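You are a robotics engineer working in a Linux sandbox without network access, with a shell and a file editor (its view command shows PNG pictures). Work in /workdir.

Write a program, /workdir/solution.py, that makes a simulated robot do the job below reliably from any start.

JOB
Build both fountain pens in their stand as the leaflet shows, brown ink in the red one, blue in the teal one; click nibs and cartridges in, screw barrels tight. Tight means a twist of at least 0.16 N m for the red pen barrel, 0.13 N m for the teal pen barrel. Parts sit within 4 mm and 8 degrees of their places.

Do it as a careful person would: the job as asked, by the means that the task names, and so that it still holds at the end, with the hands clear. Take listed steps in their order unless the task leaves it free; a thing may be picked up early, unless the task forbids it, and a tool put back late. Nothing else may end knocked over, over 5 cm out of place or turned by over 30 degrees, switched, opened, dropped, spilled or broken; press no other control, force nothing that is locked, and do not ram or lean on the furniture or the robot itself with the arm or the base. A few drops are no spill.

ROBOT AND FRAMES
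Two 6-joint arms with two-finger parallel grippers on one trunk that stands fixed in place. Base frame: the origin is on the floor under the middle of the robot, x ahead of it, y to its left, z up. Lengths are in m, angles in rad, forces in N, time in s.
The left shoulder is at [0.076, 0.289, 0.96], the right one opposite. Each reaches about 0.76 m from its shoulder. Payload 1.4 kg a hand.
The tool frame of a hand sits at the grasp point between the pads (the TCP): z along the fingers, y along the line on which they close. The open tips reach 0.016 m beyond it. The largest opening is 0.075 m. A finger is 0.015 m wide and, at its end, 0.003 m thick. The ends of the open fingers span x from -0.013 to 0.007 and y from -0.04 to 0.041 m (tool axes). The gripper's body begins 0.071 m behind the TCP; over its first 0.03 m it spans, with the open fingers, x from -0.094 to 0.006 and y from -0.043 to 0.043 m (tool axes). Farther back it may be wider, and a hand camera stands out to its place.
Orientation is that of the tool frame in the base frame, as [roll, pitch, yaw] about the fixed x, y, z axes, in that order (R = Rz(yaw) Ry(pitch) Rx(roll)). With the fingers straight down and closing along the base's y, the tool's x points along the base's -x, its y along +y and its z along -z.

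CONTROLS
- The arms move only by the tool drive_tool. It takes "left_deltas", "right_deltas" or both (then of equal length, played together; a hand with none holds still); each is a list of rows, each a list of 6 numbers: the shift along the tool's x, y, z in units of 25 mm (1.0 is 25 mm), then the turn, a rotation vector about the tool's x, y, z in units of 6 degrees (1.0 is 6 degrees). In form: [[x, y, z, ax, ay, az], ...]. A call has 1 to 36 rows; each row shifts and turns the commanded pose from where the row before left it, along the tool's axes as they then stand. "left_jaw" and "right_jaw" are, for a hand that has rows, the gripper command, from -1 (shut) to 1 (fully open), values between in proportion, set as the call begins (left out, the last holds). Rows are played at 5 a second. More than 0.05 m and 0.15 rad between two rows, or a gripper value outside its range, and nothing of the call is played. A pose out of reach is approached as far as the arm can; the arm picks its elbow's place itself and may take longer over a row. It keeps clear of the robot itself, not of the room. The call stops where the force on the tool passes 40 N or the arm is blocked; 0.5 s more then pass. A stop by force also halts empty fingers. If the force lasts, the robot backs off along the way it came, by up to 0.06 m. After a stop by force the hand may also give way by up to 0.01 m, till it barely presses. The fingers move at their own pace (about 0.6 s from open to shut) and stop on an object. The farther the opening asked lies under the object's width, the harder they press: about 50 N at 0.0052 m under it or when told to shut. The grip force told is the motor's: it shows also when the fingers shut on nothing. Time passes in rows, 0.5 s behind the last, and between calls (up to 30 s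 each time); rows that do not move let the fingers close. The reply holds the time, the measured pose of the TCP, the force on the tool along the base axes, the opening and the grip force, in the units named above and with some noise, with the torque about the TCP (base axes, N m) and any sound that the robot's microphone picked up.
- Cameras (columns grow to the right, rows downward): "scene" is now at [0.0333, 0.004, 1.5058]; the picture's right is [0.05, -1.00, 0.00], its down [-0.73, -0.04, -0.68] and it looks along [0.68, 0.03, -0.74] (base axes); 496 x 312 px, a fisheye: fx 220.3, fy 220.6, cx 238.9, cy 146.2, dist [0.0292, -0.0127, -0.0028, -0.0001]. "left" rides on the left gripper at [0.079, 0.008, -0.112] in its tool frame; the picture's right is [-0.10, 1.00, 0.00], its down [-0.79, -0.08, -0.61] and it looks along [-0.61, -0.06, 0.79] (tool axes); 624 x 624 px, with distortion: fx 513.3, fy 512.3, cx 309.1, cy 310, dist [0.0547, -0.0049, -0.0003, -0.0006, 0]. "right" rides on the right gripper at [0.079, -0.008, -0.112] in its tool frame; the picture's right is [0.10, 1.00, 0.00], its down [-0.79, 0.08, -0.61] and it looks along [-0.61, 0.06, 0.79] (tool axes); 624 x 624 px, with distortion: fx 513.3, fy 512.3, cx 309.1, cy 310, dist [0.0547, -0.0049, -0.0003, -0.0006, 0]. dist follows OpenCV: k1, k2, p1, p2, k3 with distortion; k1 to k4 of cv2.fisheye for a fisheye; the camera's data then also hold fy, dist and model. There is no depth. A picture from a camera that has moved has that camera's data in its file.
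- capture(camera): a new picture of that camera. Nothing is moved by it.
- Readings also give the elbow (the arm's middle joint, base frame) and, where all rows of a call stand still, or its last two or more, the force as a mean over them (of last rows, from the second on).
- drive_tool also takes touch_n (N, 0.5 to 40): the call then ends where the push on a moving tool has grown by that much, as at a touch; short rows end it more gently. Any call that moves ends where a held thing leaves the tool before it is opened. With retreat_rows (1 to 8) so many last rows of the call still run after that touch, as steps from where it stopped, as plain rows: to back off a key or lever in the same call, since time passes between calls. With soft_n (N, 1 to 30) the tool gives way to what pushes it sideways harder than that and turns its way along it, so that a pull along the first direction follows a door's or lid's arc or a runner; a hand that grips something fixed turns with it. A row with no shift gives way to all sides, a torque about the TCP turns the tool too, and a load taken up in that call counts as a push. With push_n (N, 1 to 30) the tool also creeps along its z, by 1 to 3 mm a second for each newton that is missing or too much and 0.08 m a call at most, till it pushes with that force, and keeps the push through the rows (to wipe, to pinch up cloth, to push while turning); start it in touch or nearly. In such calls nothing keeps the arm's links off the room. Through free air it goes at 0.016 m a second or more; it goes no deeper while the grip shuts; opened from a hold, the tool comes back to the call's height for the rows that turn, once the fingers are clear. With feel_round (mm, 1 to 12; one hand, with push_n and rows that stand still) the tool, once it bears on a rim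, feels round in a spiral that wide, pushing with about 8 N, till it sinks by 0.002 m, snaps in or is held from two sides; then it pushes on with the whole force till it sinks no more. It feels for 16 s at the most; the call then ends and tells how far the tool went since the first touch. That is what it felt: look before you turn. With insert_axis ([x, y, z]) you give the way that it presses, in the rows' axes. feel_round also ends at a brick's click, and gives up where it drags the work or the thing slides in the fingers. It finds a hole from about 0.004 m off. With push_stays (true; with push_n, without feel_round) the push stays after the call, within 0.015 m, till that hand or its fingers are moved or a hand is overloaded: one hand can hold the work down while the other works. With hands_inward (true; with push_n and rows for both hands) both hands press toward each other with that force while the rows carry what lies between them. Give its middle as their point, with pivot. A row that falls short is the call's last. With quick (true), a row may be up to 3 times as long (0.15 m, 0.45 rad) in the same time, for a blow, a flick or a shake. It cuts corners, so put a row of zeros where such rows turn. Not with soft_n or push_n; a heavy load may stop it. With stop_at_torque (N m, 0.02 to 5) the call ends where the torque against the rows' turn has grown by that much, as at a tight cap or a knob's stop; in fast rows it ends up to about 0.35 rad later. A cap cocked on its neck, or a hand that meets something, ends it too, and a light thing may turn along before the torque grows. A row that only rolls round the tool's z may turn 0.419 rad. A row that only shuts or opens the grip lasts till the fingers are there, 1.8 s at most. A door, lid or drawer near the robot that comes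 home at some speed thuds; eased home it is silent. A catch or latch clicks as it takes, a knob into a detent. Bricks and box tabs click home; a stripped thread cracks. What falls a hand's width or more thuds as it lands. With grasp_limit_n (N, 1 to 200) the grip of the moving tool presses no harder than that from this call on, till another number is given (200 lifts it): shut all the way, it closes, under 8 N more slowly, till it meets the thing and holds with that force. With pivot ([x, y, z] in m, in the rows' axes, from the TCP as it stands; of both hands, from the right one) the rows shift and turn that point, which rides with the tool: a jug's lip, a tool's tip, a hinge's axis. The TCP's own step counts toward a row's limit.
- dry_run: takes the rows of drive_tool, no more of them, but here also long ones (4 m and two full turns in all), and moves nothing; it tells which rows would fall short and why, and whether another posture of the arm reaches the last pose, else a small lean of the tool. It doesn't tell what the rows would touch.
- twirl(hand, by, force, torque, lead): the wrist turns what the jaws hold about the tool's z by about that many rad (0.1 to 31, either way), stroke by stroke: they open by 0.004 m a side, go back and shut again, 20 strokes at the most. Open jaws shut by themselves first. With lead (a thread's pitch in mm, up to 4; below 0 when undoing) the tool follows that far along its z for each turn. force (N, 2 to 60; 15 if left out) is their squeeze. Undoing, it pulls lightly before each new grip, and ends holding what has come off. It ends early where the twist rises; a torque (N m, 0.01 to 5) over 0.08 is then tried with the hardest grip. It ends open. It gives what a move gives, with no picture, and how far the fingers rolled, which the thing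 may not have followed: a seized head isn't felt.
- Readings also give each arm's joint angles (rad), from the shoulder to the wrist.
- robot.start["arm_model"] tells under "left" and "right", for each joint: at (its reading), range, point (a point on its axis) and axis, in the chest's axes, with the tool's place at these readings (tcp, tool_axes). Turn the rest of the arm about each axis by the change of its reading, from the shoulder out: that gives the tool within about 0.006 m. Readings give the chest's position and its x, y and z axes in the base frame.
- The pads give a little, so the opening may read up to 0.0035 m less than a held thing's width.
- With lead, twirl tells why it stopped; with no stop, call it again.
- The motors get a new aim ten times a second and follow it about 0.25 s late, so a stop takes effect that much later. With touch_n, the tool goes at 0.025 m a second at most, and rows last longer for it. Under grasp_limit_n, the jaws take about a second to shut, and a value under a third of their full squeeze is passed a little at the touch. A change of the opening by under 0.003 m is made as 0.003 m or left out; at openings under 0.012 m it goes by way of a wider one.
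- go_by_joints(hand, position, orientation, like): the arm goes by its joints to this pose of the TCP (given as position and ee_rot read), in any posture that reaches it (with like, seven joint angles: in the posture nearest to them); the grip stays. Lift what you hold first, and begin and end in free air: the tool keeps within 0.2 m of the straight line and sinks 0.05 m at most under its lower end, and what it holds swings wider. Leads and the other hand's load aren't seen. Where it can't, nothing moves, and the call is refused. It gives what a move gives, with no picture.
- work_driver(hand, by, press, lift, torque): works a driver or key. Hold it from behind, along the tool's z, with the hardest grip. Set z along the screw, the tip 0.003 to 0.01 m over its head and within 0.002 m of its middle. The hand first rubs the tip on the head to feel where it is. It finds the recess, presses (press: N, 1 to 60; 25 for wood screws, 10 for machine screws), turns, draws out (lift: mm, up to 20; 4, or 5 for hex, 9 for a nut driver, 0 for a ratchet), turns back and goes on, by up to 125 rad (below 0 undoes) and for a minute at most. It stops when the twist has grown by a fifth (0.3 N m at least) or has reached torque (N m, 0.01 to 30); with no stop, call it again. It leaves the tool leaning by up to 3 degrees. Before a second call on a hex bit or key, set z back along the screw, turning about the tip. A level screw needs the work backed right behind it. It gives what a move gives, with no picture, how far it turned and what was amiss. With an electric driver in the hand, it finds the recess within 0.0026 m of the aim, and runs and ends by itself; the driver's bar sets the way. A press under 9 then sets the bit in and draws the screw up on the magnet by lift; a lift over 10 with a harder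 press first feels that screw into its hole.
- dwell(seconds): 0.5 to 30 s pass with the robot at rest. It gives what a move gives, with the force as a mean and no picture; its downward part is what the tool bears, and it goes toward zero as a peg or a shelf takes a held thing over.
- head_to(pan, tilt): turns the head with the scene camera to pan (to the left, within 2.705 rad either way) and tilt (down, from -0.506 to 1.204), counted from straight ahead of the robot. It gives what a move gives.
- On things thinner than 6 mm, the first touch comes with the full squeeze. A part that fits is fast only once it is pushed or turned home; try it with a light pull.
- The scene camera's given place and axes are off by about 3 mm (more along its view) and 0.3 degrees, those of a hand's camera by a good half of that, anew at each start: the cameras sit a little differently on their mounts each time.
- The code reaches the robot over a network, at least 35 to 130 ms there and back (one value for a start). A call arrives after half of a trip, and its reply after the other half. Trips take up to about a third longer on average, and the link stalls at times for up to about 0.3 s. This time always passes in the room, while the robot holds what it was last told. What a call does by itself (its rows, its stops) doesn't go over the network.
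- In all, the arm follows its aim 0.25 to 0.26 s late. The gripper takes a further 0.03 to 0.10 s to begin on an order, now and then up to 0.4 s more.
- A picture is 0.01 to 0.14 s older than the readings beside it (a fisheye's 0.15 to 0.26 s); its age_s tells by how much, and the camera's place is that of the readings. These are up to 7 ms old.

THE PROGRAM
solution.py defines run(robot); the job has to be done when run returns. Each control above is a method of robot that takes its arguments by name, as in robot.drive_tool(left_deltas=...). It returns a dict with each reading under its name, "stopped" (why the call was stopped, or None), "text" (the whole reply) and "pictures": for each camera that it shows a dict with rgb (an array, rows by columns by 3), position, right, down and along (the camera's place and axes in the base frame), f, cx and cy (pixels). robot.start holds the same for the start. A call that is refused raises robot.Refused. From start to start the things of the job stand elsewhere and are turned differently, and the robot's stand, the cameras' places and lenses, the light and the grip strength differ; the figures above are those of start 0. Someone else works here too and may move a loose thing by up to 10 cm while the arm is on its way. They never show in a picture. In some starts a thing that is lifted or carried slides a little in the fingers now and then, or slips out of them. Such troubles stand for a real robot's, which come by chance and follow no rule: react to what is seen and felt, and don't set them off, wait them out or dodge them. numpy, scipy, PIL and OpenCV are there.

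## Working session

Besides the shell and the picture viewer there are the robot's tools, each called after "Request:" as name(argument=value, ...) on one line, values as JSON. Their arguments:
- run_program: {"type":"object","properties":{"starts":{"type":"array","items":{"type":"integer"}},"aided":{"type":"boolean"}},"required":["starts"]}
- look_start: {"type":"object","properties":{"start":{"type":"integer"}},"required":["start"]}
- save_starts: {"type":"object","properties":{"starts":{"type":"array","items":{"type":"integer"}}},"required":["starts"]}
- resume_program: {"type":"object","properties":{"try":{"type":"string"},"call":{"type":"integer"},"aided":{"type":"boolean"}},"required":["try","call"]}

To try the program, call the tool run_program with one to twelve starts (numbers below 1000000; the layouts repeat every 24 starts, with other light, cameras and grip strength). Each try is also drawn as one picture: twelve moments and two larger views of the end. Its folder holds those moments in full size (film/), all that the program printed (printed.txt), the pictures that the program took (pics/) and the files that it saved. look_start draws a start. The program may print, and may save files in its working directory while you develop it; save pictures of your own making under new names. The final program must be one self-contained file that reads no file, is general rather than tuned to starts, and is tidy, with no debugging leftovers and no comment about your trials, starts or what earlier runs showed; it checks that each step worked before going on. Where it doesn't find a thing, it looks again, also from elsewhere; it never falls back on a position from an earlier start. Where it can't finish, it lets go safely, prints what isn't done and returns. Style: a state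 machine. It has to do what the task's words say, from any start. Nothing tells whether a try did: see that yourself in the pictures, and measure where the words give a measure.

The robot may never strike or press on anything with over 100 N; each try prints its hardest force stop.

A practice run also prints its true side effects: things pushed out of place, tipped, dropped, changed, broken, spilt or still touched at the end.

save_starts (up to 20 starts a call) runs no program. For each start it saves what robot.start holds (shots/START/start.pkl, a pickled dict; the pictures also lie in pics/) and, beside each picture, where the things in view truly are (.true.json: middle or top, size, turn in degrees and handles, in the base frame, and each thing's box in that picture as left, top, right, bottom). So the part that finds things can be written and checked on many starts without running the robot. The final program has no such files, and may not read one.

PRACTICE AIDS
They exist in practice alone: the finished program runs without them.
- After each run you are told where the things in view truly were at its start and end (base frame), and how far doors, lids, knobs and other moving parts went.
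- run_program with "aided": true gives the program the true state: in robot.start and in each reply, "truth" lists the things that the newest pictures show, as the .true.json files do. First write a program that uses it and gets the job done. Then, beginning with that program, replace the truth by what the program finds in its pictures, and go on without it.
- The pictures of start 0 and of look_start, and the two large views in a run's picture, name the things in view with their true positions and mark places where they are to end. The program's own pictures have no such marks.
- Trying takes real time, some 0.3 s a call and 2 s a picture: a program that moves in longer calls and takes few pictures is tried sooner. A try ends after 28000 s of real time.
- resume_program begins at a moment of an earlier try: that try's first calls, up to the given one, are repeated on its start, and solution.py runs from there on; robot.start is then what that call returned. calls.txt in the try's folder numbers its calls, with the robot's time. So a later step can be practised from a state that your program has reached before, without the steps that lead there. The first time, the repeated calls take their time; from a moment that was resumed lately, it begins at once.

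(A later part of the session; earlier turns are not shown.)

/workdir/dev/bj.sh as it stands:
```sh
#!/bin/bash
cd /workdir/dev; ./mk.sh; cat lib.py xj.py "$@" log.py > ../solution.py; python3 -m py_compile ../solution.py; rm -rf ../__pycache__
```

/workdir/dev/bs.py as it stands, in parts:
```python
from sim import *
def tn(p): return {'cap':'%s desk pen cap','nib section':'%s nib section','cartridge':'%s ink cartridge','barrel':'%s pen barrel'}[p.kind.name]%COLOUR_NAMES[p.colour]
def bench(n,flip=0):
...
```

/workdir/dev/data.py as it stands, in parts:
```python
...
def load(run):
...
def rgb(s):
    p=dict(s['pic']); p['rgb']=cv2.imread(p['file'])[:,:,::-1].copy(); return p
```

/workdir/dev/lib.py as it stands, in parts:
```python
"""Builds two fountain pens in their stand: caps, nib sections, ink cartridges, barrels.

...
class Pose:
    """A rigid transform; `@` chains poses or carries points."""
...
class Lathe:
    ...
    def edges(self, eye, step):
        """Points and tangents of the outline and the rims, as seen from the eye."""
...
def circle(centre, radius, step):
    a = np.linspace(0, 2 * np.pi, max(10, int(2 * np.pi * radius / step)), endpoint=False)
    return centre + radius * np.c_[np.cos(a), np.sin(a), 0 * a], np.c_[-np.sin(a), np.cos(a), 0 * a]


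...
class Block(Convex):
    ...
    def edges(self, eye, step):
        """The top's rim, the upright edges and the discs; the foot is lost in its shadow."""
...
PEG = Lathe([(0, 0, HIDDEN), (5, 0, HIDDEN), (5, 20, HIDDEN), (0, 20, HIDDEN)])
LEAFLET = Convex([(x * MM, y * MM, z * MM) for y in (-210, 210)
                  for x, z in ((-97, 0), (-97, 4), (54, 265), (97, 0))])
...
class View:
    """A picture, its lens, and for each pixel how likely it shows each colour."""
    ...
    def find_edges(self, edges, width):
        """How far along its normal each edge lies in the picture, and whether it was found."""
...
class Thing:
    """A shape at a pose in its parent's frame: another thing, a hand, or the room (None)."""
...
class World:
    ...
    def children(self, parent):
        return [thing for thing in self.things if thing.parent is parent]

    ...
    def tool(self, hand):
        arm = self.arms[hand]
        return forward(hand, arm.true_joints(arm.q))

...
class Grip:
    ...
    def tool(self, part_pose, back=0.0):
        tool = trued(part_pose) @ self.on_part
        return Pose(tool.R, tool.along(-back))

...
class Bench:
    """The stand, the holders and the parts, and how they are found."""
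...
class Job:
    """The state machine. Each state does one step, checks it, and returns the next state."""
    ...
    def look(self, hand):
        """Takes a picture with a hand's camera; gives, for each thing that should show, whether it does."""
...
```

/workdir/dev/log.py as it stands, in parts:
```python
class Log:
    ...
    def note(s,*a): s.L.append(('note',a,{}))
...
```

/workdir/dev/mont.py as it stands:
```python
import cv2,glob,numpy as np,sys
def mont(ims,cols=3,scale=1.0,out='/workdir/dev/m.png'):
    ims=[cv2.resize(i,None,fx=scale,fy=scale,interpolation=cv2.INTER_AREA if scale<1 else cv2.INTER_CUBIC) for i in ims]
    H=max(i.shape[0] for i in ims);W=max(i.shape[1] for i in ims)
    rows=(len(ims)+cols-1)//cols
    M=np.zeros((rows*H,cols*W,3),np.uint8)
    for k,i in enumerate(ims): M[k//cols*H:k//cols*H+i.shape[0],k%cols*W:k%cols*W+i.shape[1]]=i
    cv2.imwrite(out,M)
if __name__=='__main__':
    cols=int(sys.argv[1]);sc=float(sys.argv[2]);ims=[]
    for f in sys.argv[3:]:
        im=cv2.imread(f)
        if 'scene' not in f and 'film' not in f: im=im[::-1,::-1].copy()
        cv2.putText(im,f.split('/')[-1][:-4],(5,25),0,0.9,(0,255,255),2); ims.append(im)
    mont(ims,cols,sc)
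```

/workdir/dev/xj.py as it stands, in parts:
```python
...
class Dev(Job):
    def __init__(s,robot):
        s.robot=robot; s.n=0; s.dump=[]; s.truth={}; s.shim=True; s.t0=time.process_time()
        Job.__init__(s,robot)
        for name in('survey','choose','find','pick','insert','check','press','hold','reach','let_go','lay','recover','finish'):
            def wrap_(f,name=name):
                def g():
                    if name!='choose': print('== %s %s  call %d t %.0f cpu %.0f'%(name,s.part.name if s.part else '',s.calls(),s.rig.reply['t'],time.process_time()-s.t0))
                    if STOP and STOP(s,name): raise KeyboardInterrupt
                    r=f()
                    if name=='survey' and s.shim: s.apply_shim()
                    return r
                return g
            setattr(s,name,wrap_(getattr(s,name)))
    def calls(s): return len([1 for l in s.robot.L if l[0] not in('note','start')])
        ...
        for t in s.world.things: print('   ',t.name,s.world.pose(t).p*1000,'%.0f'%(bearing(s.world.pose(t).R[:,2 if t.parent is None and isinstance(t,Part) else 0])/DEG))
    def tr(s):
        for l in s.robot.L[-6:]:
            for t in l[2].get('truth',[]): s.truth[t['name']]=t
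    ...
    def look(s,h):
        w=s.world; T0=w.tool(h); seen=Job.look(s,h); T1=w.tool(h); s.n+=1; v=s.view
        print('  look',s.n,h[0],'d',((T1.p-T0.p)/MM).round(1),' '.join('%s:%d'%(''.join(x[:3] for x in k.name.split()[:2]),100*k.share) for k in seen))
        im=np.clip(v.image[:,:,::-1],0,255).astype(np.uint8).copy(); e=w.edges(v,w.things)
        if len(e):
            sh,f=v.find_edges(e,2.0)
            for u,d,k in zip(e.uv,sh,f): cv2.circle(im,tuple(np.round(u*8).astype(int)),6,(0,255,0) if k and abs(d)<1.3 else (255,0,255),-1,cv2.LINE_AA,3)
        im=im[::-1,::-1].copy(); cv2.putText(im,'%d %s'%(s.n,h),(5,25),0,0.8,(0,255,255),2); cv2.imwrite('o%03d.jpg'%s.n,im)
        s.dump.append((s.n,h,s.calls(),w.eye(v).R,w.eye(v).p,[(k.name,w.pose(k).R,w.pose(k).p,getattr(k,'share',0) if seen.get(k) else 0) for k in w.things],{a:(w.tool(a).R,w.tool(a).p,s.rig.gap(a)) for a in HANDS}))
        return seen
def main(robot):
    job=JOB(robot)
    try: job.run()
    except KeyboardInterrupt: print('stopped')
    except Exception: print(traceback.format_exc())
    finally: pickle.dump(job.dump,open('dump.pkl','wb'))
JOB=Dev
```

View /workdir/runs/020_start21/film.png

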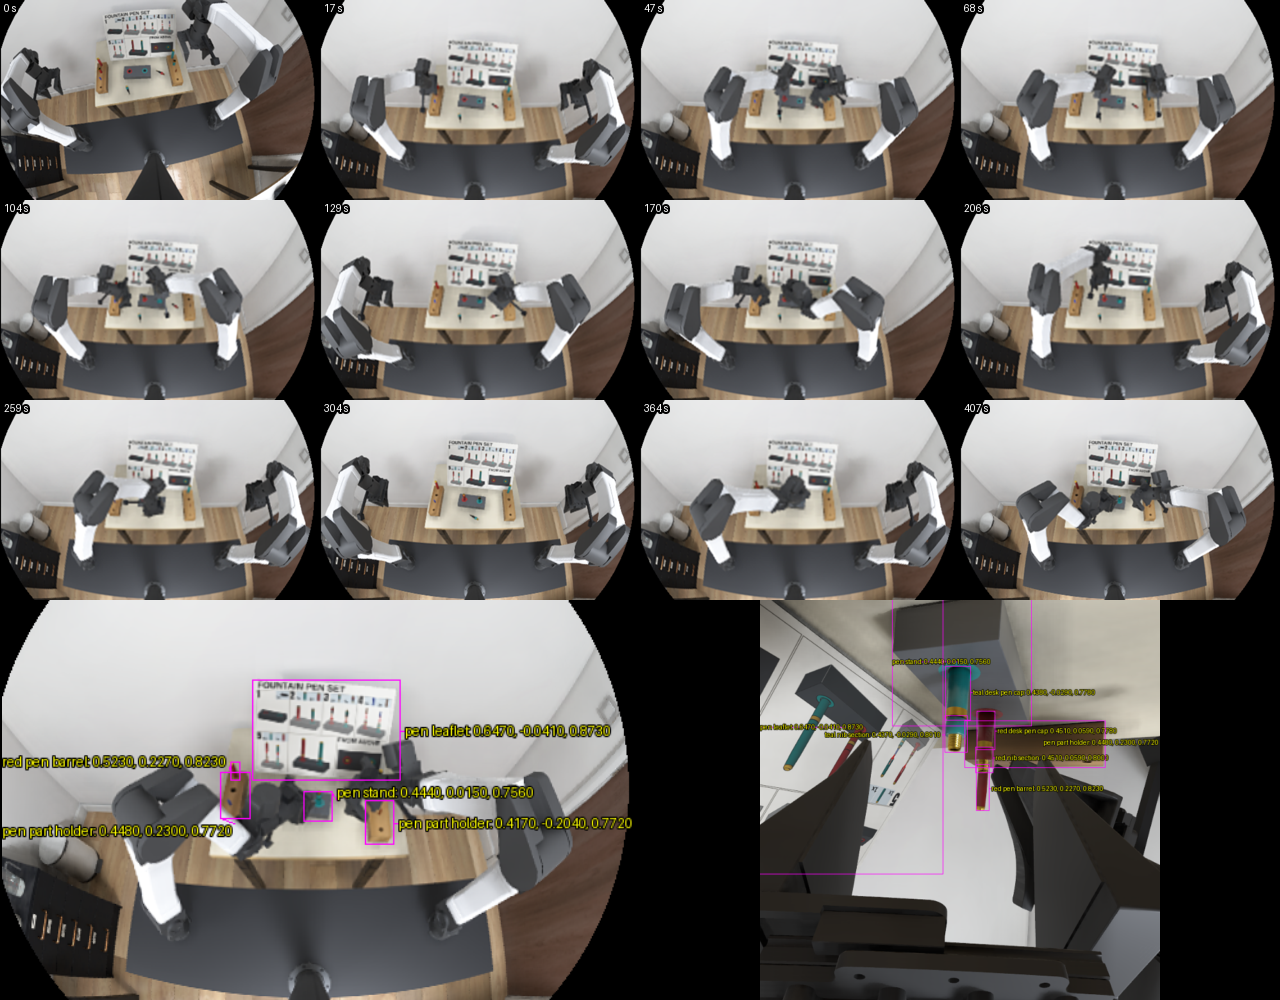

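```bash
cd /workdir/runs; grep -v "^  look" 020_start2/printed.txt | cut -c1-150 | sed -n 15,110p
```

```text
== pick red cap  call 6 t 9 cpu 1
== insert red cap  call 20 t 31 cpu 3
lowered [-0.94  1.47  2.63]
== check red cap  call 40 t 66 cpu 5
check red cap [-0.16 -0.06  0.69]
The red cap is in.
== pick teal cap  call 42 t 66 cpu 6
== insert teal cap  call 56 t 95 cpu 8
lowered [0.27 0.73 4.43]
== check teal cap  call 74 t 123 cpu 10
check teal cap [ 0.1   0.3  -0.44]
The teal cap is in.
== pick red nib section  call 76 t 123 cpu 11
== insert red nib section  call 94 t 156 cpu 12
lowered [-0.39 -1.95  6.46]
== check red nib section  call 118 t 204 cpu 15
check red nib section [ 0.01 -0.2   0.12]
== press red nib section  call 120 t 204 cpu 15
press 5 [2.1 0.8 8.8] 
press 9 [ 0.6 -0.3 11.9] snap
== check red nib section  call 137 t 248 cpu 17
check red nib section [ 0.03  0.46 -0.55]
The red nib section is in.
== pick teal nib section  call 138 t 248 cpu 17
teal nib section: it is not where it was
== recover teal nib section  call 141 t 258 cpu 18
== survey teal nib section  call 147 t 268 cpu 18
== pick teal nib section  call 151 t 282 cpu 19
teal nib section: it is not where it was
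== recover teal nib section  call 153 t 290 cpu 19
== survey teal nib section  call 157 t 296 cpu 19
== pick teal nib section  call 160 t 302 cpu 20
teal nib section: it is not where it was
== recover teal nib section  call 162 t 310 cpu 20
== survey teal nib section  call 166 t 315 cpu 20
== pick teal nib section  call 169 t 322 cpu 21
teal nib section: it is not where it was
== recover teal nib section  call 171 t 330 cpu 21
== survey teal nib section  call 175 t 335 cpu 21
== pick teal nib section  call 178 t 342 cpu 22
teal nib section: the fingers do not get to their place
== recover teal nib section  call 187 t 359 cpu 23
== survey teal nib section  call 191 t 364 cpu 23
== pick teal nib section  call 194 t 372 cpu 24
teal nib section: it is not where it was
== recover teal nib section  call 196 t 380 cpu 25
== survey teal nib section  call 200 t 386 cpu 25
== pick teal nib section  call 203 t 393 cpu 25
teal nib section: it is not where it was
== recover teal nib section  call 205 t 400 cpu 26
== survey teal nib section  call 209 t 406 cpu 26
== pick teal nib section  call 212 t 413 cpu 27
teal nib section: it is not where it was
== recover teal nib section  call 214 t 421 cpu 27
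== survey teal nib section  call 218 t 427 cpu 27
== pick teal nib section  call 221 t 433 cpu 28
teal nib section: it is not where it was
== recover teal nib section  call 223 t 441 cpu 28
== survey teal nib section  call 227 t 446 cpu 28
== pick brown cartridge  call 230 t 453 cpu 29
== insert brown cartridge  call 241 t 471 cpu 31
lowered [2.25 2.02 7.96]
== press brown cartridge  call 256 t 496 cpu 33
press 5 [-4.3 -2.8  8.1] 
press 9 [-2.4 -1.1 11.9] 
press 13 [-3.  -1.4 15.6] 
press 16 [-0.6  0.2 18.5] snap
== check brown cartridge  call 264 t 508 cpu 33
check brown cartridge [ 0.27  0.02 -0.24]
The brown cartridge is in.
== pick red barrel  call 266 t 508 cpu 34
red barrel: the fingers do not get to their place
== recover red barrel  call 281 t 544 cpu 35
== survey red barrel  call 285 t 550 cpu 35
== pick red barrel  call 289 t 562 cpu 36
== insert red barrel  call 302 t 586 cpu 38
lowered [1.24 0.96 5.39]
== check red barrel  call 321 t 620 cpu 40
check red barrel [ 0.49 -0.37  3.53]
== hold red barrel  call 323 t 620 cpu 41
plan left -45.0 70.0 0.046 80.0 80.0 0.062 80.0
red barrel: the stand is not where it was
== recover red barrel  call 327 t 648 cpu 49
== survey red barrel  call 330 t 652 cpu 49
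== check red barrel  call 334 t 667 cpu 50
check red barrel [ 0.46 -0.33  3.54]
== hold red barrel  call 336 t 674 cpu 51
plan left -45.0 70.0 0.058 80.0 59.99999999999999 0.062 70.0
red barrel: the left arm does not reach that far
== recover red barrel  call 340 t 695 cpu 53
== survey red barrel  call 343 t 698 cpu 53
== check red barrel  call 347 t 713 cpu 53
check red barrel [ 0.45 -0.32  3.45]
== hold red barrel  call 349 t 720 cpu 54
plan left -45.0 70.0 0.046 80.0 59.99999999999999 0.062 59.99999999999999
red barrel: the left arm does not reach that far
```

```bash
cd /workdir/runs; grep -v "^  look" 020_start14/printed.txt | cut -c1-150 | sed -n 13,75p
```

```text
    red nib section [428.55 -48.42 747.8 ] -160
    teal nib section [525.02 303.09 747.8 ] 170
== pick red cap  call 6 t 14 cpu 1
== insert red cap  call 18 t 34 cpu 3
lowered [ 0.18 -2.05  3.78]
== check red cap  call 36 t 62 cpu 5
check red cap [-0.09 -0.07  0.36]
The red cap is in.
== pick teal cap  call 38 t 62 cpu 5
== insert teal cap  call 51 t 86 cpu 8
lowered [-0.04 -0.03  3.52]
== check teal cap  call 71 t 128 cpu 10
check teal cap [-0.24 -0.23 -0.44]
The teal cap is in.
== pick red nib section  call 73 t 128 cpu 11
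red nib section: it is not where it was
== recover red nib section  call 78 t 157 cpu 12
== survey red nib section  call 82 t 162 cpu 12
== pick red nib section  call 86 t 175 cpu 13
red nib section: it is not where it was
== recover red nib section  call 89 t 187 cpu 13
== survey red nib section  call 93 t 192 cpu 13
== pick red nib section  call 97 t 205 cpu 14
red nib section: it is not where it was
== recover red nib section  call 100 t 217 cpu 14
== survey red nib section  call 104 t 223 cpu 14
== pick red nib section  call 108 t 236 cpu 15
red nib section: it is not where it was
== recover red nib section  call 111 t 248 cpu 16
== survey red nib section  call 115 t 254 cpu 16
== pick red nib section  call 119 t 266 cpu 16
red nib section: it is not where it was
== recover red nib section  call 122 t 279 cpu 17
== survey red nib section  call 126 t 285 cpu 17
== pick red nib section  call 130 t 297 cpu 17
red nib section: it is not where it was
== recover red nib section  call 133 t 310 cpu 18
== survey red nib section  call 137 t 316 cpu 18
== pick red nib section  call 141 t 328 cpu 19
red nib section: it is not where it was
== recover red nib section  call 144 t 340 cpu 20
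== survey red nib section  call 148 t 346 cpu 20
== pick red nib section  call 152 t 358 cpu 20
red nib section: it is not where it was
== recover red nib section  call 155 t 370 cpu 21
== survey red nib section  call 159 t 376 cpu 21
== pick red nib section  call 163 t 388 cpu 22
red nib section: it is not where it was
== recover red nib section  call 166 t 400 cpu 22
== survey red nib section  call 170 t 406 cpu 22
== pick teal nib section  call 174 t 418 cpu 23
teal nib section: it is not where it was
== recover teal nib section  call 176 t 425 cpu 23
== survey teal nib section  call 180 t 431 cpu 23
== pick teal nib section  call 183 t 437 cpu 24
teal nib section: it is not where it was
== recover teal nib section  call 185 t 444 cpu 24
== survey teal nib section  call 189 t 450 cpu 24
== pick teal nib section  call 192 t 457 cpu 25
== insert teal nib section  call 206 t 478 cpu 27
lowered [-15.74  20.56  44.94]
lowered [ 2.65 52.58 77.51]
lowered [-8.29 40.05 54.53]
```

```bash
cd /workdir/dev; cat om.py; sed -n 60,143p src/g_find.py; grep -B1 "not where it was" ../runs/020_start2/printed.txt | grep look | cut -c1-100 | head -9; grep -B1 "not where it was" ../runs/020_start14/printed.txt | grep look | cut -c1-100
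```

```text
import sys,glob,cv2
from mont import mont
run=glob.glob(f'/workdir/runs/{sys.argv[1]}*')[0]
cols=int(sys.argv[2]); sc=float(sys.argv[3])
mont([cv2.imread(f'{run}/o{int(n):03d}.jpg') for n in sys.argv[4:]],cols,sc)
            tries = place + size * steps
            place = tries[self.scores(view, eye, tries, reach).argmax()]
        return self.scores(view, eye, place[None], 0.009)[0], self.pose_at(place)


class BlockPattern(Pattern):
    """A block is first sought by its outline at half its height, then fitted by the patch of the table that it hides."""

    def __init__(self, block, *looks):
        super().__init__([np.c_[block.size[:2] / 2 * [(1, 1), (-1, 1), (-1, -1), (1, -1)], [block.height / 2] * 4]], *looks)
        self.corners = np.maximum(block.corners, [-1, -1, 3 * MM])

    def fitted(self, view, eye, pose):
        seen_from = pose.inv() @ eye.p
        hidden = seen_from + (self.corners - seen_from) * seen_from[2] / (seen_from[2] - self.corners[:, 2:])
        return Pattern([hidden[ConvexHull(hidden[:, :2]).vertices]], self.colours, self.marks).fitted(view, eye, pose)


def on_leaflet(*corners):
    """From mm to the right of the page's middle and up from its foot."""
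    return np.array([(-96.5 + 0.5 * up, -right, 0.866 * up) for right, up in corners]) * MM


STAND_PATTERN = BlockPattern(STAND, [GREY, BLACK],
                             [(circle([x, 0, STAND.height], 0.012, 0.01)[0], colour) for colour, x in SOCKET_X.items()])
HOLDER_PATTERN = BlockPattern(HOLDER, [WOOD, BROWN, GOLD], (), range(0, 180, 10))
LEAFLET_PATTERN = Pattern([on_leaflet((52, 39), (52, 102), (190, 102), (190, 39)),
                           on_leaflet((-89, 33), (-70, 70), (30, 57), (13, 20)),
                           on_leaflet((-201, 186), (-187, 214), (-109, 205), (-124, 175))],
                          [GREY, BLACK], yaws=range(-80, 81, 4))


def lying_pose(point, height, direction):
    """A part that lies level with this height of its axis at the point; its own x points down."""
    axis = np.array([np.cos(direction), np.sin(direction), 0])
    return Pose(np.array([-UP, np.cross(axis, -UP), axis]).T, point - height * axis)


def likeness(view, eye, shape, poses, lowest=4 * MM):
    """For each pose, how much more the part's colours show on it, from this height up, than beside it."""
    z = np.linspace(lowest, shape.length - 2 * MM, 14)
    radius, colours = shape.radius_at(z), shape.colour_at(z)
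    axes = np.array([pose.axis for pose in poses])[:, None]
    on = np.array([pose.p for pose in poses])[:, None] + z[:, None] * axes
    across = unit(np.cross(on - eye.p, axes))
    pixel = norm(on - eye.p)[..., None] / view.focal[0]
    beside = across * (radius[:, None] + np.maximum(3 * MM, 1.6 * pixel))

    def shown(points):
        uv = view.pixels(eye.inv() @ points)
        dark = (colours == BLACK) | (colours == HIDDEN)
        return view.shows(np.where(dark, BLACK, colours), uv) + dark * view.shows(np.full(len(z), GREY), uv)

    return (shown(on) - (shown(on + beside) + shown(on - beside)) / 2).mean(1)


def spot_lying(world, view, part):
    """The likeliest pose of a part that lies on the table or on a block, and its likeness."""
    eye, shape = world.eye(view), part.shape
    mask = (view.likely[part.colour] > 0.4).astype(np.uint8)
    count, _, stats, middles = cv2.connectedComponentsWithStats(mask)
    solids = [(solid, pose) for solid, pose in world.solids(view.camera) if solid is not shape]
    z = np.linspace(0, shape.length, 63)
    height = z[shape.colour_at(z) == part.colour].mean()
    best = (0.0, None)
    for i in 1 + np.argsort(-stats[1:, cv2.CC_STAT_AREA])[:25]:
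        ray = eye.R @ view.rays(middles[i])[0]
        depth, colour, index = (a[0] for a in cast_all(solids, eye.p, ray[None]))
        if ray[2] > -0.1 or colour == part.colour or colour == HIDDEN:
            continue
        levels = [TABLE] + ([TABLE + solids[index][0].height] if index >= 0 and colour in (WOOD, GREY) else [])
        for level in levels:
            distance = (level + shape.radius - eye.p[2]) / ray[2]
            area = stats[i, cv2.CC_STAT_AREA] * (distance / view.focal[0]) ** 2
            if distance > depth + 0.02 or norm(eye.p + distance * ray - part.cap.place(world).p) > 0.5:
                continue
            if not 0.08 < area / shape.area_of(part.colour) < 5:
                continue
            poses = [lying_pose(eye.p + distance * ray, height + shift, direction)
                     for direction in np.arange(0, 360, 5) * DEG for shift in np.array([-6, -3, 0, 3, 6]) * MM]
            scores = likeness(view, eye, shape, poses)
            if scores.max() > best[0]:
                best = (scores.max(), poses[scores.argmax()])
    return best
  look 44 l d [ 0.9 -1.5  0.5] hol:100 blucar:100
  look 45 l d [-1.8 -0.2  0.2] hol:98 blucar:88 sta:100
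  look 46 l d [-0.7 -0.2  0.2] hol:100 blucar:82
  look 47 l d [-1.2 -0.5  0.1] hol:100 blucar:82
  look 51 l d [-1.1 -1.7  0.5] hol:97 blucar:88 sta:88
  look 52 l d [-1.3 -0.6 -0.2] hol:100 blucar:86 sta:90
  look 53 l d [-1.2 -0.5 -0. ] hol:100 blucar:86 sta:94
  look 54 l d [-1.6 -0.4 -0.7] hol:100
  look 84 l d [-1.1  0.7 -2.5] sta:14 redbar:8 teacap:10 rednib:0 redcap:23
  look 27 l d [0.2 0.9 0. ] teabar:77 brocar:76
  look 28 l d [-0.1  0.5  0.5] hol:33 sta:84
  look 29 l d [-1.3  1.5 -1. ] hol:98 sta:83
  look 30 l d [-0.7  1.1 -0.7] hol:98 sta:90
  look 31 l d [-1.8  0.6 -0.4] hol:91 teabar:95 sta:92
  look 32 l d [-0.7  0.3 -0.1] hol:14 teabar:92 brocar:0
  look 33 l d [0.  0.6 0.5] hol:67 sta:83
  look 34 l d [-0.2  0.3  0.3] hol:50
  look 35 l d [ 0.   0.2 -0.3] teabar:100
  look 36 l d [ 0.8 -0.9  1.2] hol:93
  look 37 l d [ 1.2 -0.8  1. ] hol:94
```

```bash
cd /workdir/dev; cat > om.py <<'E'
import sys,glob,cv2
from mont import mont
# om.py cols scale RUN:n,n,n RUN:n ...
cols=int(sys.argv[1]); sc=float(sys.argv[2]); ims=[]
for a in sys.argv[3:]:
    r,ns=a.split(':'); run=glob.glob(f'/workdir/runs/{r}')[0]
    ims+=[cv2.imread(f'{run}/o{int(n):03d}.jpg') for n in ns.split(',')]
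mont(ims,cols,sc)
E
python3 om.py 3 0.7 020_start21:50,51 020_start2:44,45 020_start14:27,28,29,36,37
```

```text
(no output)
```

View /workdir/dev/m.png

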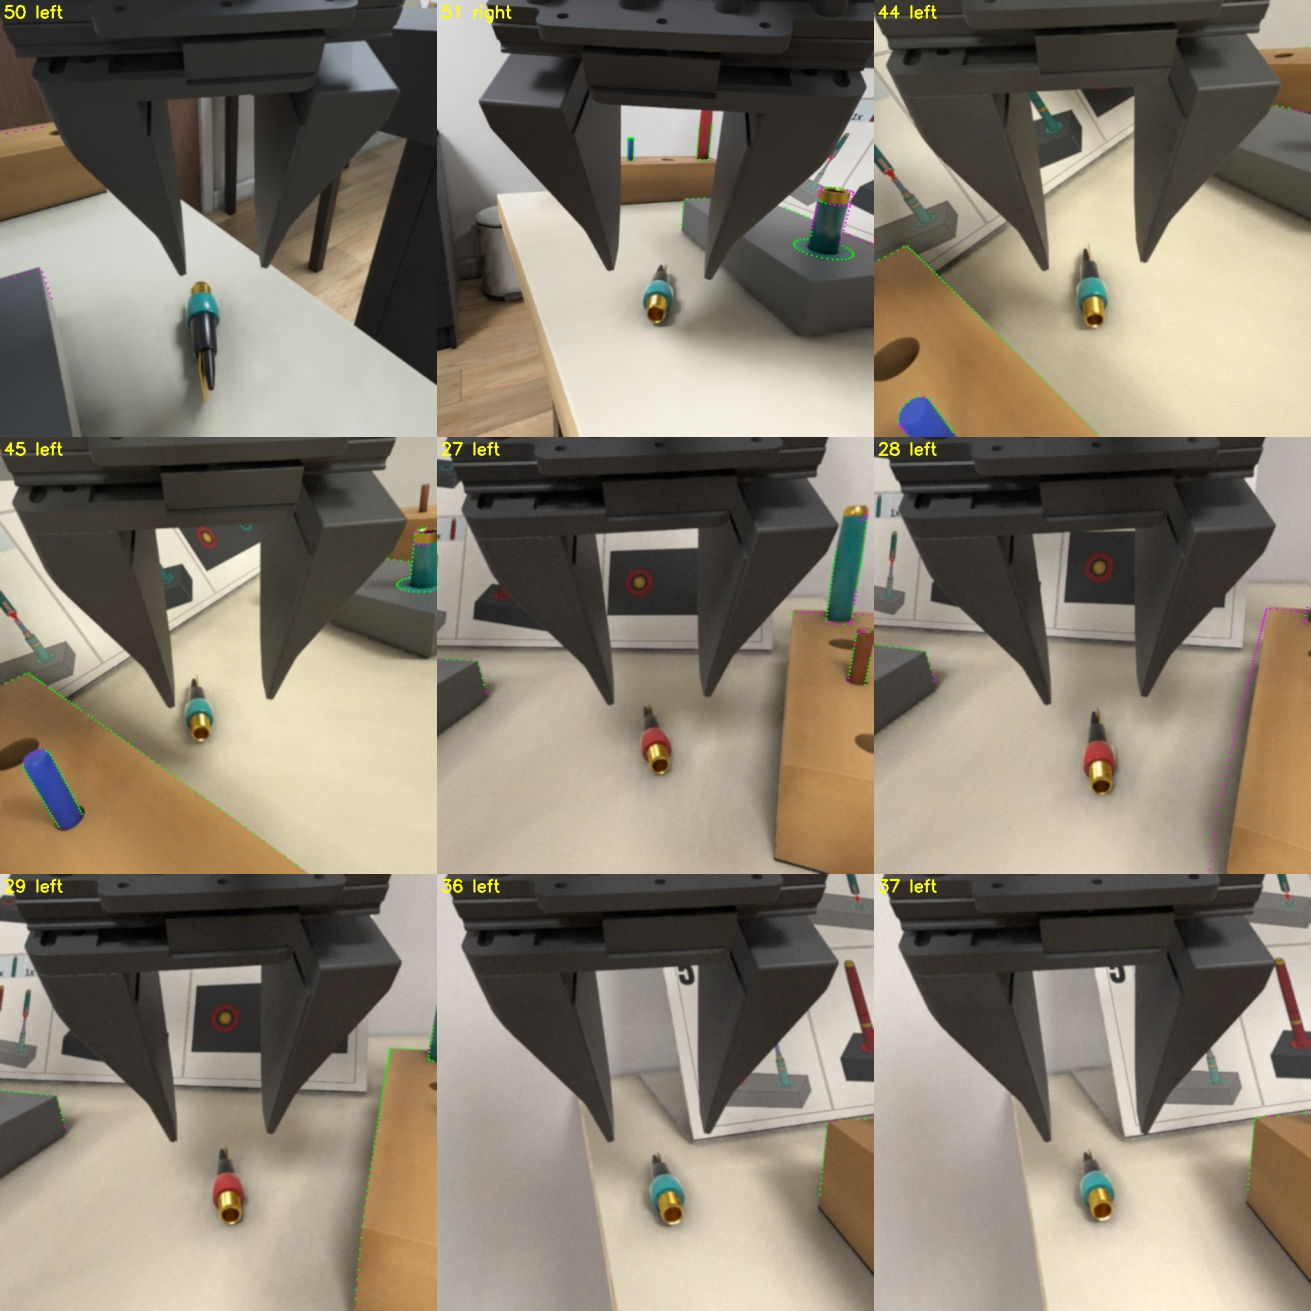

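```bash
cd /workdir/dev; cat log.py data.py; ls ../runs/020_start2 | grep -v "^o0" ; ls ../runs/020_start2/pics | head -8; ls ../runs/020_start2/pics | wc -l; cat src/c_vision.py
```

```text
class Log:
    def __init__(s,robot):
        s._r=robot; s.start=robot.start; s.Refused=robot.Refused; s.L=[('start',{},s._strip(robot.start))]
    def _strip(s,r):
        d=dict(r); d['pictures']={c:{k:v for k,v in p.items() if k!='rgb'} for c,p in r.get('pictures',{}).items()}; return d
    def __getattr__(s,n):
        f=getattr(s._r,n)
        def g(**k):
            r=f(**k); s.L.append((n,k,s._strip(r))); return r
        return g
    def note(s,*a): s.L.append(('note',a,{}))
    def save(s): pickle.dump(s.L,open('log.pkl','wb'))
def run(robot):
    robot=Log(robot)
    try: main(robot)
    finally: robot.save()
import pickle,glob,json,cv2,numpy as np,os
def load(run):
    run=sorted(glob.glob(f'/workdir/runs/{run}*'),key=len)[0]
    L=pickle.load(open(run+'/log.pkl','rb'))
    files={c:sorted(glob.glob(f'{run}/pics/*_{c}.png')) for c in('left','right','scene')}
    idx={c:0 for c in files}; shots=[]; last=None
    for n,k,r in L:
        if 'left_position' in r: last=r
        for c,p in r.get('pictures',{}).items():
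            f=files[c][idx[c]]; idx[c]+=1
            p=dict(p); p['file']=f
            shots.append(dict(cam=c,pic=p,r=last,truth=r.get('truth')))
    return L,shots
def rgb(s):
    p=dict(s['pic']); p['rgb']=cv2.imread(p['file'])[:,:,::-1].copy(); return p
calls.txt
dump.pkl
film
film.png
log.pkl
pics
printed.txt
solution.py
000_left.json
000_left.png
000_right.json
000_right.png
000_scene.json
000_scene.png
007_scene.json
007_scene.png
240
# ---------------------------------------------------------------------------------------------
# Pictures
# ---------------------------------------------------------------------------------------------

# For each colour its weight, mean and spread over log(R/G), log(B/G) and the log of the brightness against
# that of the picture's bright parts. In the head's coarse pictures small things blend with what is behind them.
HAND_COLOURS = {
    RED: (1.0, (1.00, -0.05, -0.45), (0.25, 0.13, 0.40)),
    TEAL: (1.0, (-0.80, -0.02, -0.55), (0.30, 0.10, 0.40)),
    BLUE: (1.0, (-0.25, 0.80, -0.40), (0.18, 0.28, 0.40)),
    BROWN: (0.5, (0.54, -0.52, -0.65), (0.09, 0.15, 0.30)),
    GOLD: (0.6, (0.24, -0.95, -0.40), (0.09, 0.25, 0.45)),
    WOOD: (1.0, (0.25, -0.41, -0.33), (0.07, 0.10, 0.35)),
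    GREY: (1.0, (-0.01, 0.02, -0.70), (0.06, 0.08, 0.22)),
    BLACK: (1.3, (0.01, 0.00, -1.55), (0.09, 0.11, 0.42)),
    PALE: (2.0, (0.02, -0.08, -0.08), (0.05, 0.08, 0.19)),
}
HEAD_COLOURS = {
    RED: (1.0, (0.68, -0.18, -0.55), (0.18, 0.15, 0.25)),
    TEAL: (1.0, (-0.40, -0.10, -0.62), (0.16, 0.09, 0.25)),
    BLUE: (0.3, (0.16, 0.15, -0.72), (0.09, 0.13, 0.20)),
    BROWN: (0.1, (0.38, -0.56, -0.60), (0.06, 0.09, 0.14)),
    GOLD: (0.1, (0.11, -0.42, -0.42), (0.07, 0.12, 0.20)),
    WOOD: (1.0, (0.25, -0.42, -0.36), (0.06, 0.08, 0.25)),
    GREY: (1.0, (-0.01, -0.01, -0.78), (0.05, 0.07, 0.20)),
    BLACK: (1.0, (0.03, -0.10, -1.35), (0.12, 0.13, 0.35)),
    PALE: (2.0, (0.03, -0.10, -0.10), (0.05, 0.08, 0.19)),
}
EDGE_REACH = 2.5


def bilinear(image, uv):
    """The image at pixel positions of any shape; the border is repeated."""
    flat = uv.reshape(-1, 2).astype(np.float32)
    padded = np.zeros((-(-len(flat) // 1024) * 1024 + 1024, 2), np.float32)
    padded[:len(flat)] = flat
    out = cv2.remap(image, padded.reshape(-1, 1024, 2), None, cv2.INTER_LINEAR, borderMode=cv2.BORDER_REPLICATE)
    return out.reshape(len(padded), -1)[:len(flat)].reshape(uv.shape[:-1] + image.shape[2:])


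class View:
    """A picture, its lens, and for each pixel how likely it shows each colour."""

    def __init__(self, camera, picture):
        self.camera = camera
        self.fisheye = picture.get("model") == "fisheye"
        self.image = cv2.GaussianBlur(picture["rgb"].astype(np.float32), (0, 0), 0.4 if self.fisheye else 0.7)
        self.size = np.array(self.image.shape[1::-1])
        axes = np.array([picture["right"], picture["down"], picture["along"]], float).T
        self.given = Pose(Rotation.from_matrix(axes).as_matrix(), picture["position"])
        self.focal = np.array([picture["f"], picture.get("fy", picture["f"])], float)
        self.middle = np.array([picture["cx"], picture["cy"]], float)
        self.dist = np.array(picture["dist"], float)
        self.features = self.colour_features()
        self.likely = self.classify()
        self.blurred = {}

    def colour_features(self):
        log = np.log(self.image + 10)
        bright = log.max(2)
        rg, bg = log[..., 0] - log[..., 1], log[..., 2] - log[..., 1]
        plain = (np.abs(rg) < 0.2) & (np.abs(bg + 0.05) < 0.27)
        level = np.percentile(bright[plain], 88) if plain.any() else bright.max()
        pale = plain & (bright > level - 0.3)
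        cast = (np.median(rg[pale]) - 0.02, np.median(bg[pale]) + 0.06) if pale.any() else (0, 0)
        return np.dstack([rg - cast[0], bg - cast[1], bright - level]).astype(np.float32)

    def classify(self):
        likely = np.zeros((PALE + 1,) + self.image.shape[:2], np.float32)
        planes = cv2.split(self.features)
        for colour, (weight, mean, spread) in (HEAD_COLOURS if self.fisheye else HAND_COLOURS).items():
            square = sum(((plane - np.float32(m)) / np.float32(s)) ** 2 for plane, m, s in zip(planes, mean, spread))
            likely[colour] = np.float32(weight / np.prod(spread)) / (1 + square / 8) ** 5
        return likely / likely.sum(0)

    def colour_map(self, colour, blur=0):
        if blur and (colour, blur) not in self.blurred:
            self.blurred[colour, blur] = cv2.GaussianBlur(self.likely[colour], (0, 0), blur)
        return self.blurred[colour, blur] if blur else self.likely[colour]

    def shows(self, colours, uv, blur=0):
        """How likely each pixel shows its colour; the colours go with the last index but one of uv."""
        out = np.zeros(uv.shape[:-1], np.float32)
        for colour in np.unique(colours[colours >= 0]):
            these = colours == colour
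            out[..., these] = bilinear(self.colour_map(colour, blur), uv[..., these, :])
        return out

    def pixels(self, points):
        """Pixel positions of points in the camera's frame."""
        z = np.maximum(points[..., 2], 1e-3)
        x, y, k = points[..., 0] / z, points[..., 1] / z, self.dist
        r2 = x * x + y * y
        if self.fisheye:
            r = np.sqrt(r2) + 1e-12
            t = np.arctan(r)
            gain = t * (1 + t ** 2 * (k[0] + t ** 2 * (k[1] + t ** 2 * (k[2] + t ** 2 * k[3])))) / r
            u, v = x * gain, y * gain
        else:
            r2 = np.minimum(r2, 2)
            gain = 1 + r2 * (k[0] + r2 * (k[1] + r2 * k[4]))
            u = x * gain + 2 * k[2] * x * y + k[3] * (r2 + 2 * x * x)
            v = y * gain + 2 * k[3] * x * y + k[2] * (r2 + 2 * y * y)
        return np.stack([u, v], -1) * self.focal + self.middle

    def rays(self, uv):
        """Directions, in the camera's frame, of pixel positions."""
        K = np.array([[self.focal[0], 0, self.middle[0]], [0, self.focal[1], self.middle[1]], [0, 0, 1]])
        undistort = cv2.fisheye.undistortPoints if self.fisheye else cv2.undistortPoints
        xy = undistort(np.asarray(uv, float).reshape(-1, 1, 2), K, self.dist).reshape(-1, 2)
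        return unit(np.c_[xy, np.ones(len(xy))])

    def inside(self, uv, border=3):
        return ((uv > border) & (uv < self.size - 1 - border)).all(-1)

    def edge_score(self, edges, uv, reach, blur=0):
        """From -1 to 1: how well the colours on both sides of each edge are the expected ones."""
        before, behind = uv - reach * edges.normal, uv + reach * edges.normal
        inner = self.shows(edges.inner, before, blur) - self.shows(edges.inner, behind, blur)
        outer = self.shows(edges.outer, behind, blur) - self.shows(edges.outer, before, blur)
        return np.where(edges.outer >= 0, (inner + outer) / 2, inner)

    def find_edges(self, edges, width):
        """How far along its normal each edge lies in the picture, and whether it was found."""
        offsets = np.arange(-width - 0.5, width + 0.6, 0.5)
        uv = edges.uv + offsets[:, None, None] * edges.normal
        step = norm(bilinear(self.image, uv + 0.75 * edges.normal) - bilinear(self.image, uv - 0.75 * edges.normal))
        fits = self.edge_score(edges, uv, EDGE_REACH)
        peak = (step[1:-1] >= step[:-2]) & (step[1:-1] >= step[2:])
        worth = peak * np.sqrt(step[1:-1]) * (fits[1:-1] + 0.1) * (1 - 0.4 * (offsets[1:-1, None] / width) ** 2)
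        i, k = worth.argmax(0) + 1, np.arange(len(edges.uv))
        a, b, c = step[i - 1, k], step[i, k], step[i + 1, k]
        shift = offsets[i] + 0.25 * np.clip((a - c) / np.minimum(a - 2 * b + c, -1e-6), -2, 2)
        return shift, (worth.max(0) > 0) & (fits[i, k] > 0.12) & (b > 6)
```

```bash
cd /workdir/dev; python3 - <<'E'
s=open('xj.py').read()
s=s.replace("""        w=s.world; T0=w.tool(h); seen=Job.look(s,h);""","""        w=s.world; T0=w.tool(h); s.states[s.n+1]=s.pack(); seen=Job.look(s,h); s.states[s.n+1]['pic']=s.robot.pics();""")
s=s.replace("s.dump=[];","s.dump=[]; s.states={};")
s=s.replace("""    def tr(s):""","""    def pack(s):
        w=s.world; b=s.bench; names={id(t):t.name for t in w.things}
        for i,h in enumerate(b.holders):
            names[id(h)]='holder%d'%i
            for c in w.children(h):
                if c.name=='peg': names[id(c)]='peg%d'%i
        P=lambda p:(p.R,p.p)
        return dict(cov=w.cov.copy(),arms={h:(a.values.copy(),a.q,a.lash,a.gap,P(a.mount),a.mount_known) for h,a in w.arms.items()},
            things=[(names[id(t)],t.parent if t.parent is None or isinstance(t.parent,str) else names.get(id(t.parent),t.parent.name),P(t.local),t.pivot,t.slot) for t in w.things],
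            slots={p.name:p.slot for p in b.parts},scenery=[P(p) for _,p in w.scenery],part=s.part and s.part.name,call=s.calls(),
            parts={p.name:(p.done,p.clicked,p.troubles,p.holder and b.holders.index(p.holder)) for p in b.parts})
    def tr(s):""")
s=s.replace("pickle.dump(job.dump,open('dump.pkl','wb'))","pickle.dump(job.dump,open('dump.pkl','wb')); pickle.dump(job.states,open('states.pkl','wb'))")
open('xj.py','w').write(s)
s=open('log.py').read()
s=s.replace("    def note(","    def pics(s): return sum(len(l[2].get('pictures',{})) for l in s.L)-1\n    def note(")
open('log.py','w').write(s)
E
cat > rp.py <<'E'
"""rp.py RUN [solution]: replays a run's replies offline (stops where the calls differ); writes into /tmp/rp"""
import sys,os,pickle,glob,cv2
import data
run=sys.argv[1]; src=open(sys.argv[2] if len(sys.argv)>2 else '/workdir/solution.py').read()
L,shots=data.load(run); L=[l for l in L if l[0]!='note']
class Refused(Exception): pass
class Fake:
    Refused=Refused
    def __init__(s): s.i=0; s.k=0; s.start=s.full(L[0][2])
    def full(s,r):
        r=dict(r); ps={}
        for c in r.get('pictures',{}): ps[c]=data.rgb(shots[s.k]); s.k+=1
        r['pictures']=ps; return r
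    def __getattr__(s,n):
        def f(**k):
            s.i+=1
            if s.i>=len(L) or L[s.i][0]!=n or set(k)!=set(L[s.i][1]): print('DIVERGED at',s.i,n); raise KeyboardInterrupt
            return s.full(L[s.i][2])
        return f
os.makedirs('/tmp/rp/'+run,exist_ok=True); os.chdir('/tmp/rp/'+run)
g={'__name__':'sol'}; exec(compile(src,'solution.py','exec'),g); g['run'](Fake())
E
cat > st.py <<'E'
"""state(run,n) -> world, bench, view, as before look n; truth(run,n)"""
import os,pickle,functools,glob
os.environ['OMP_NUM_THREADS']='1'
from lib import *
import data
np.set_printoptions(precision=2,suppress=True,linewidth=170)
@functools.lru_cache(4)
def _load(run):
    f=f'/workdir/runs/{run}/states.pkl'
    return pickle.load(open(f,'rb')),data.load(run)
def count(run): return sorted(n for n,s in _load(run)[0].items() if 'pic' in s)
def state(run,n):
    S,(L,shots)=_load(run); s=S[n]
    w=World({h:Pose(*a[4]) for h,a in s['arms'].items()}); b=Bench(w); w.cov=s['cov'].copy()
    for h,(v,q,lash,gap,m,k) in s['arms'].items():
        a=w.arms[h]; a.values=v.copy(); a.q=q; a.lash=lash; a.gap=gap; a.mount_known=k
    N={p.name:p for p in b.parts}; N.update(stand=b.stand,holder0=b.holders[0],holder1=b.holders[1],peg0=Thing('peg',PEG),peg1=Thing('peg',PEG))
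    for p in b.parts:
        p.slot=s['slots'][p.name]; p.done,p.clicked,p.troubles,i=s['parts'][p.name]; p.holder=None if i is None else b.holders[i]
    for name,parent,loc,piv,slot in s['things']:
        t=N[name]; t.parent=N.get(parent,parent); t.local=Pose(*loc); t.pivot=piv; t.slot=slot; w.things.append(t)
    w.scenery=[(LEAFLET,Pose(*p)) for p in s['scenery']]
    b.N=N; b.part=N.get(s['part']); b.call=s['call']
    if 'pic' not in s: return w,b,None
    sh=shots[s['pic']]; v=View(sh['cam'],data.rgb(sh)); b.shot=sh
    sc=[x for x in shots[:s['pic']] if x['cam']=='scene']; b.overview=View('scene',data.rgb(sc[-1]))
    return w,b,v
TN={'cap':'desk pen cap','nib section':'nib section','cartridge':'ink cartridge','barrel':'pen barrel'}
def truth(run,n,name):
    """latest truth of a part or 'pen stand' at look n: centre, yaw, tilt, age in pictures"""
    S,(L,shots)=_load(run); i=S[n]['pic']
    c,_,k=name.partition(' '); name=c+' '+TN[k] if k in TN else name
    for j in range(i,-1,-1):
        for t in shots[j]['truth'] or []:
            if t['name']==name: return np.array(t['centre']),t['yaw'],t['tilt'],i-j
def overlay(w,v,label=''):
    im=np.clip(v.image[:,:,::-1],0,255).astype(np.uint8).copy(); e=w.edges(v,w.things)
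    if len(e):
        sh,f=v.find_edges(e,2.0)
        for u,d,k in zip(e.uv,sh,f): cv2.circle(im,tuple(np.round(u*8).astype(int)),6,(0,255,0) if k and abs(d)<1.3 else (255,0,255),-1,cv2.LINE_AA,3)
    im=im[::-1,::-1].copy(); cv2.putText(im,label,(5,25),0,0.8,(0,255,255),2); return im
E
./bj.sh; export OMP_NUM_THREADS=1; for r in 020_start21 020_start2; do (python3 rp.py $r > /tmp/$r.txt; cp /tmp/rp/$r/states.pkl ../runs/$r/) & done; wait;  for r in 020_start0 020_start14; do (python3 rp.py $r > /tmp/$r.txt; cp /tmp/rp/$r/states.pkl ../runs/$r/) & done; wait; for r in 020_start21 020_start2 020_start0 020_start14; do wc -l /tmp/$r.txt ../runs/$r/printed.txt | head -2; grep DIVERGED /tmp/$r.txt; done
```

```text
  142 /tmp/020_start21.txt
  142 ../runs/020_start21/printed.txt
  247 /tmp/020_start2.txt
  247 ../runs/020_start2/printed.txt
  93 /tmp/020_start0.txt
  93 ../runs/020_start0/printed.txt
  160 /tmp/020_start14.txt
  183 ../runs/020_start14/printed.txt
DIVERGED at 346 go_by_joints
```

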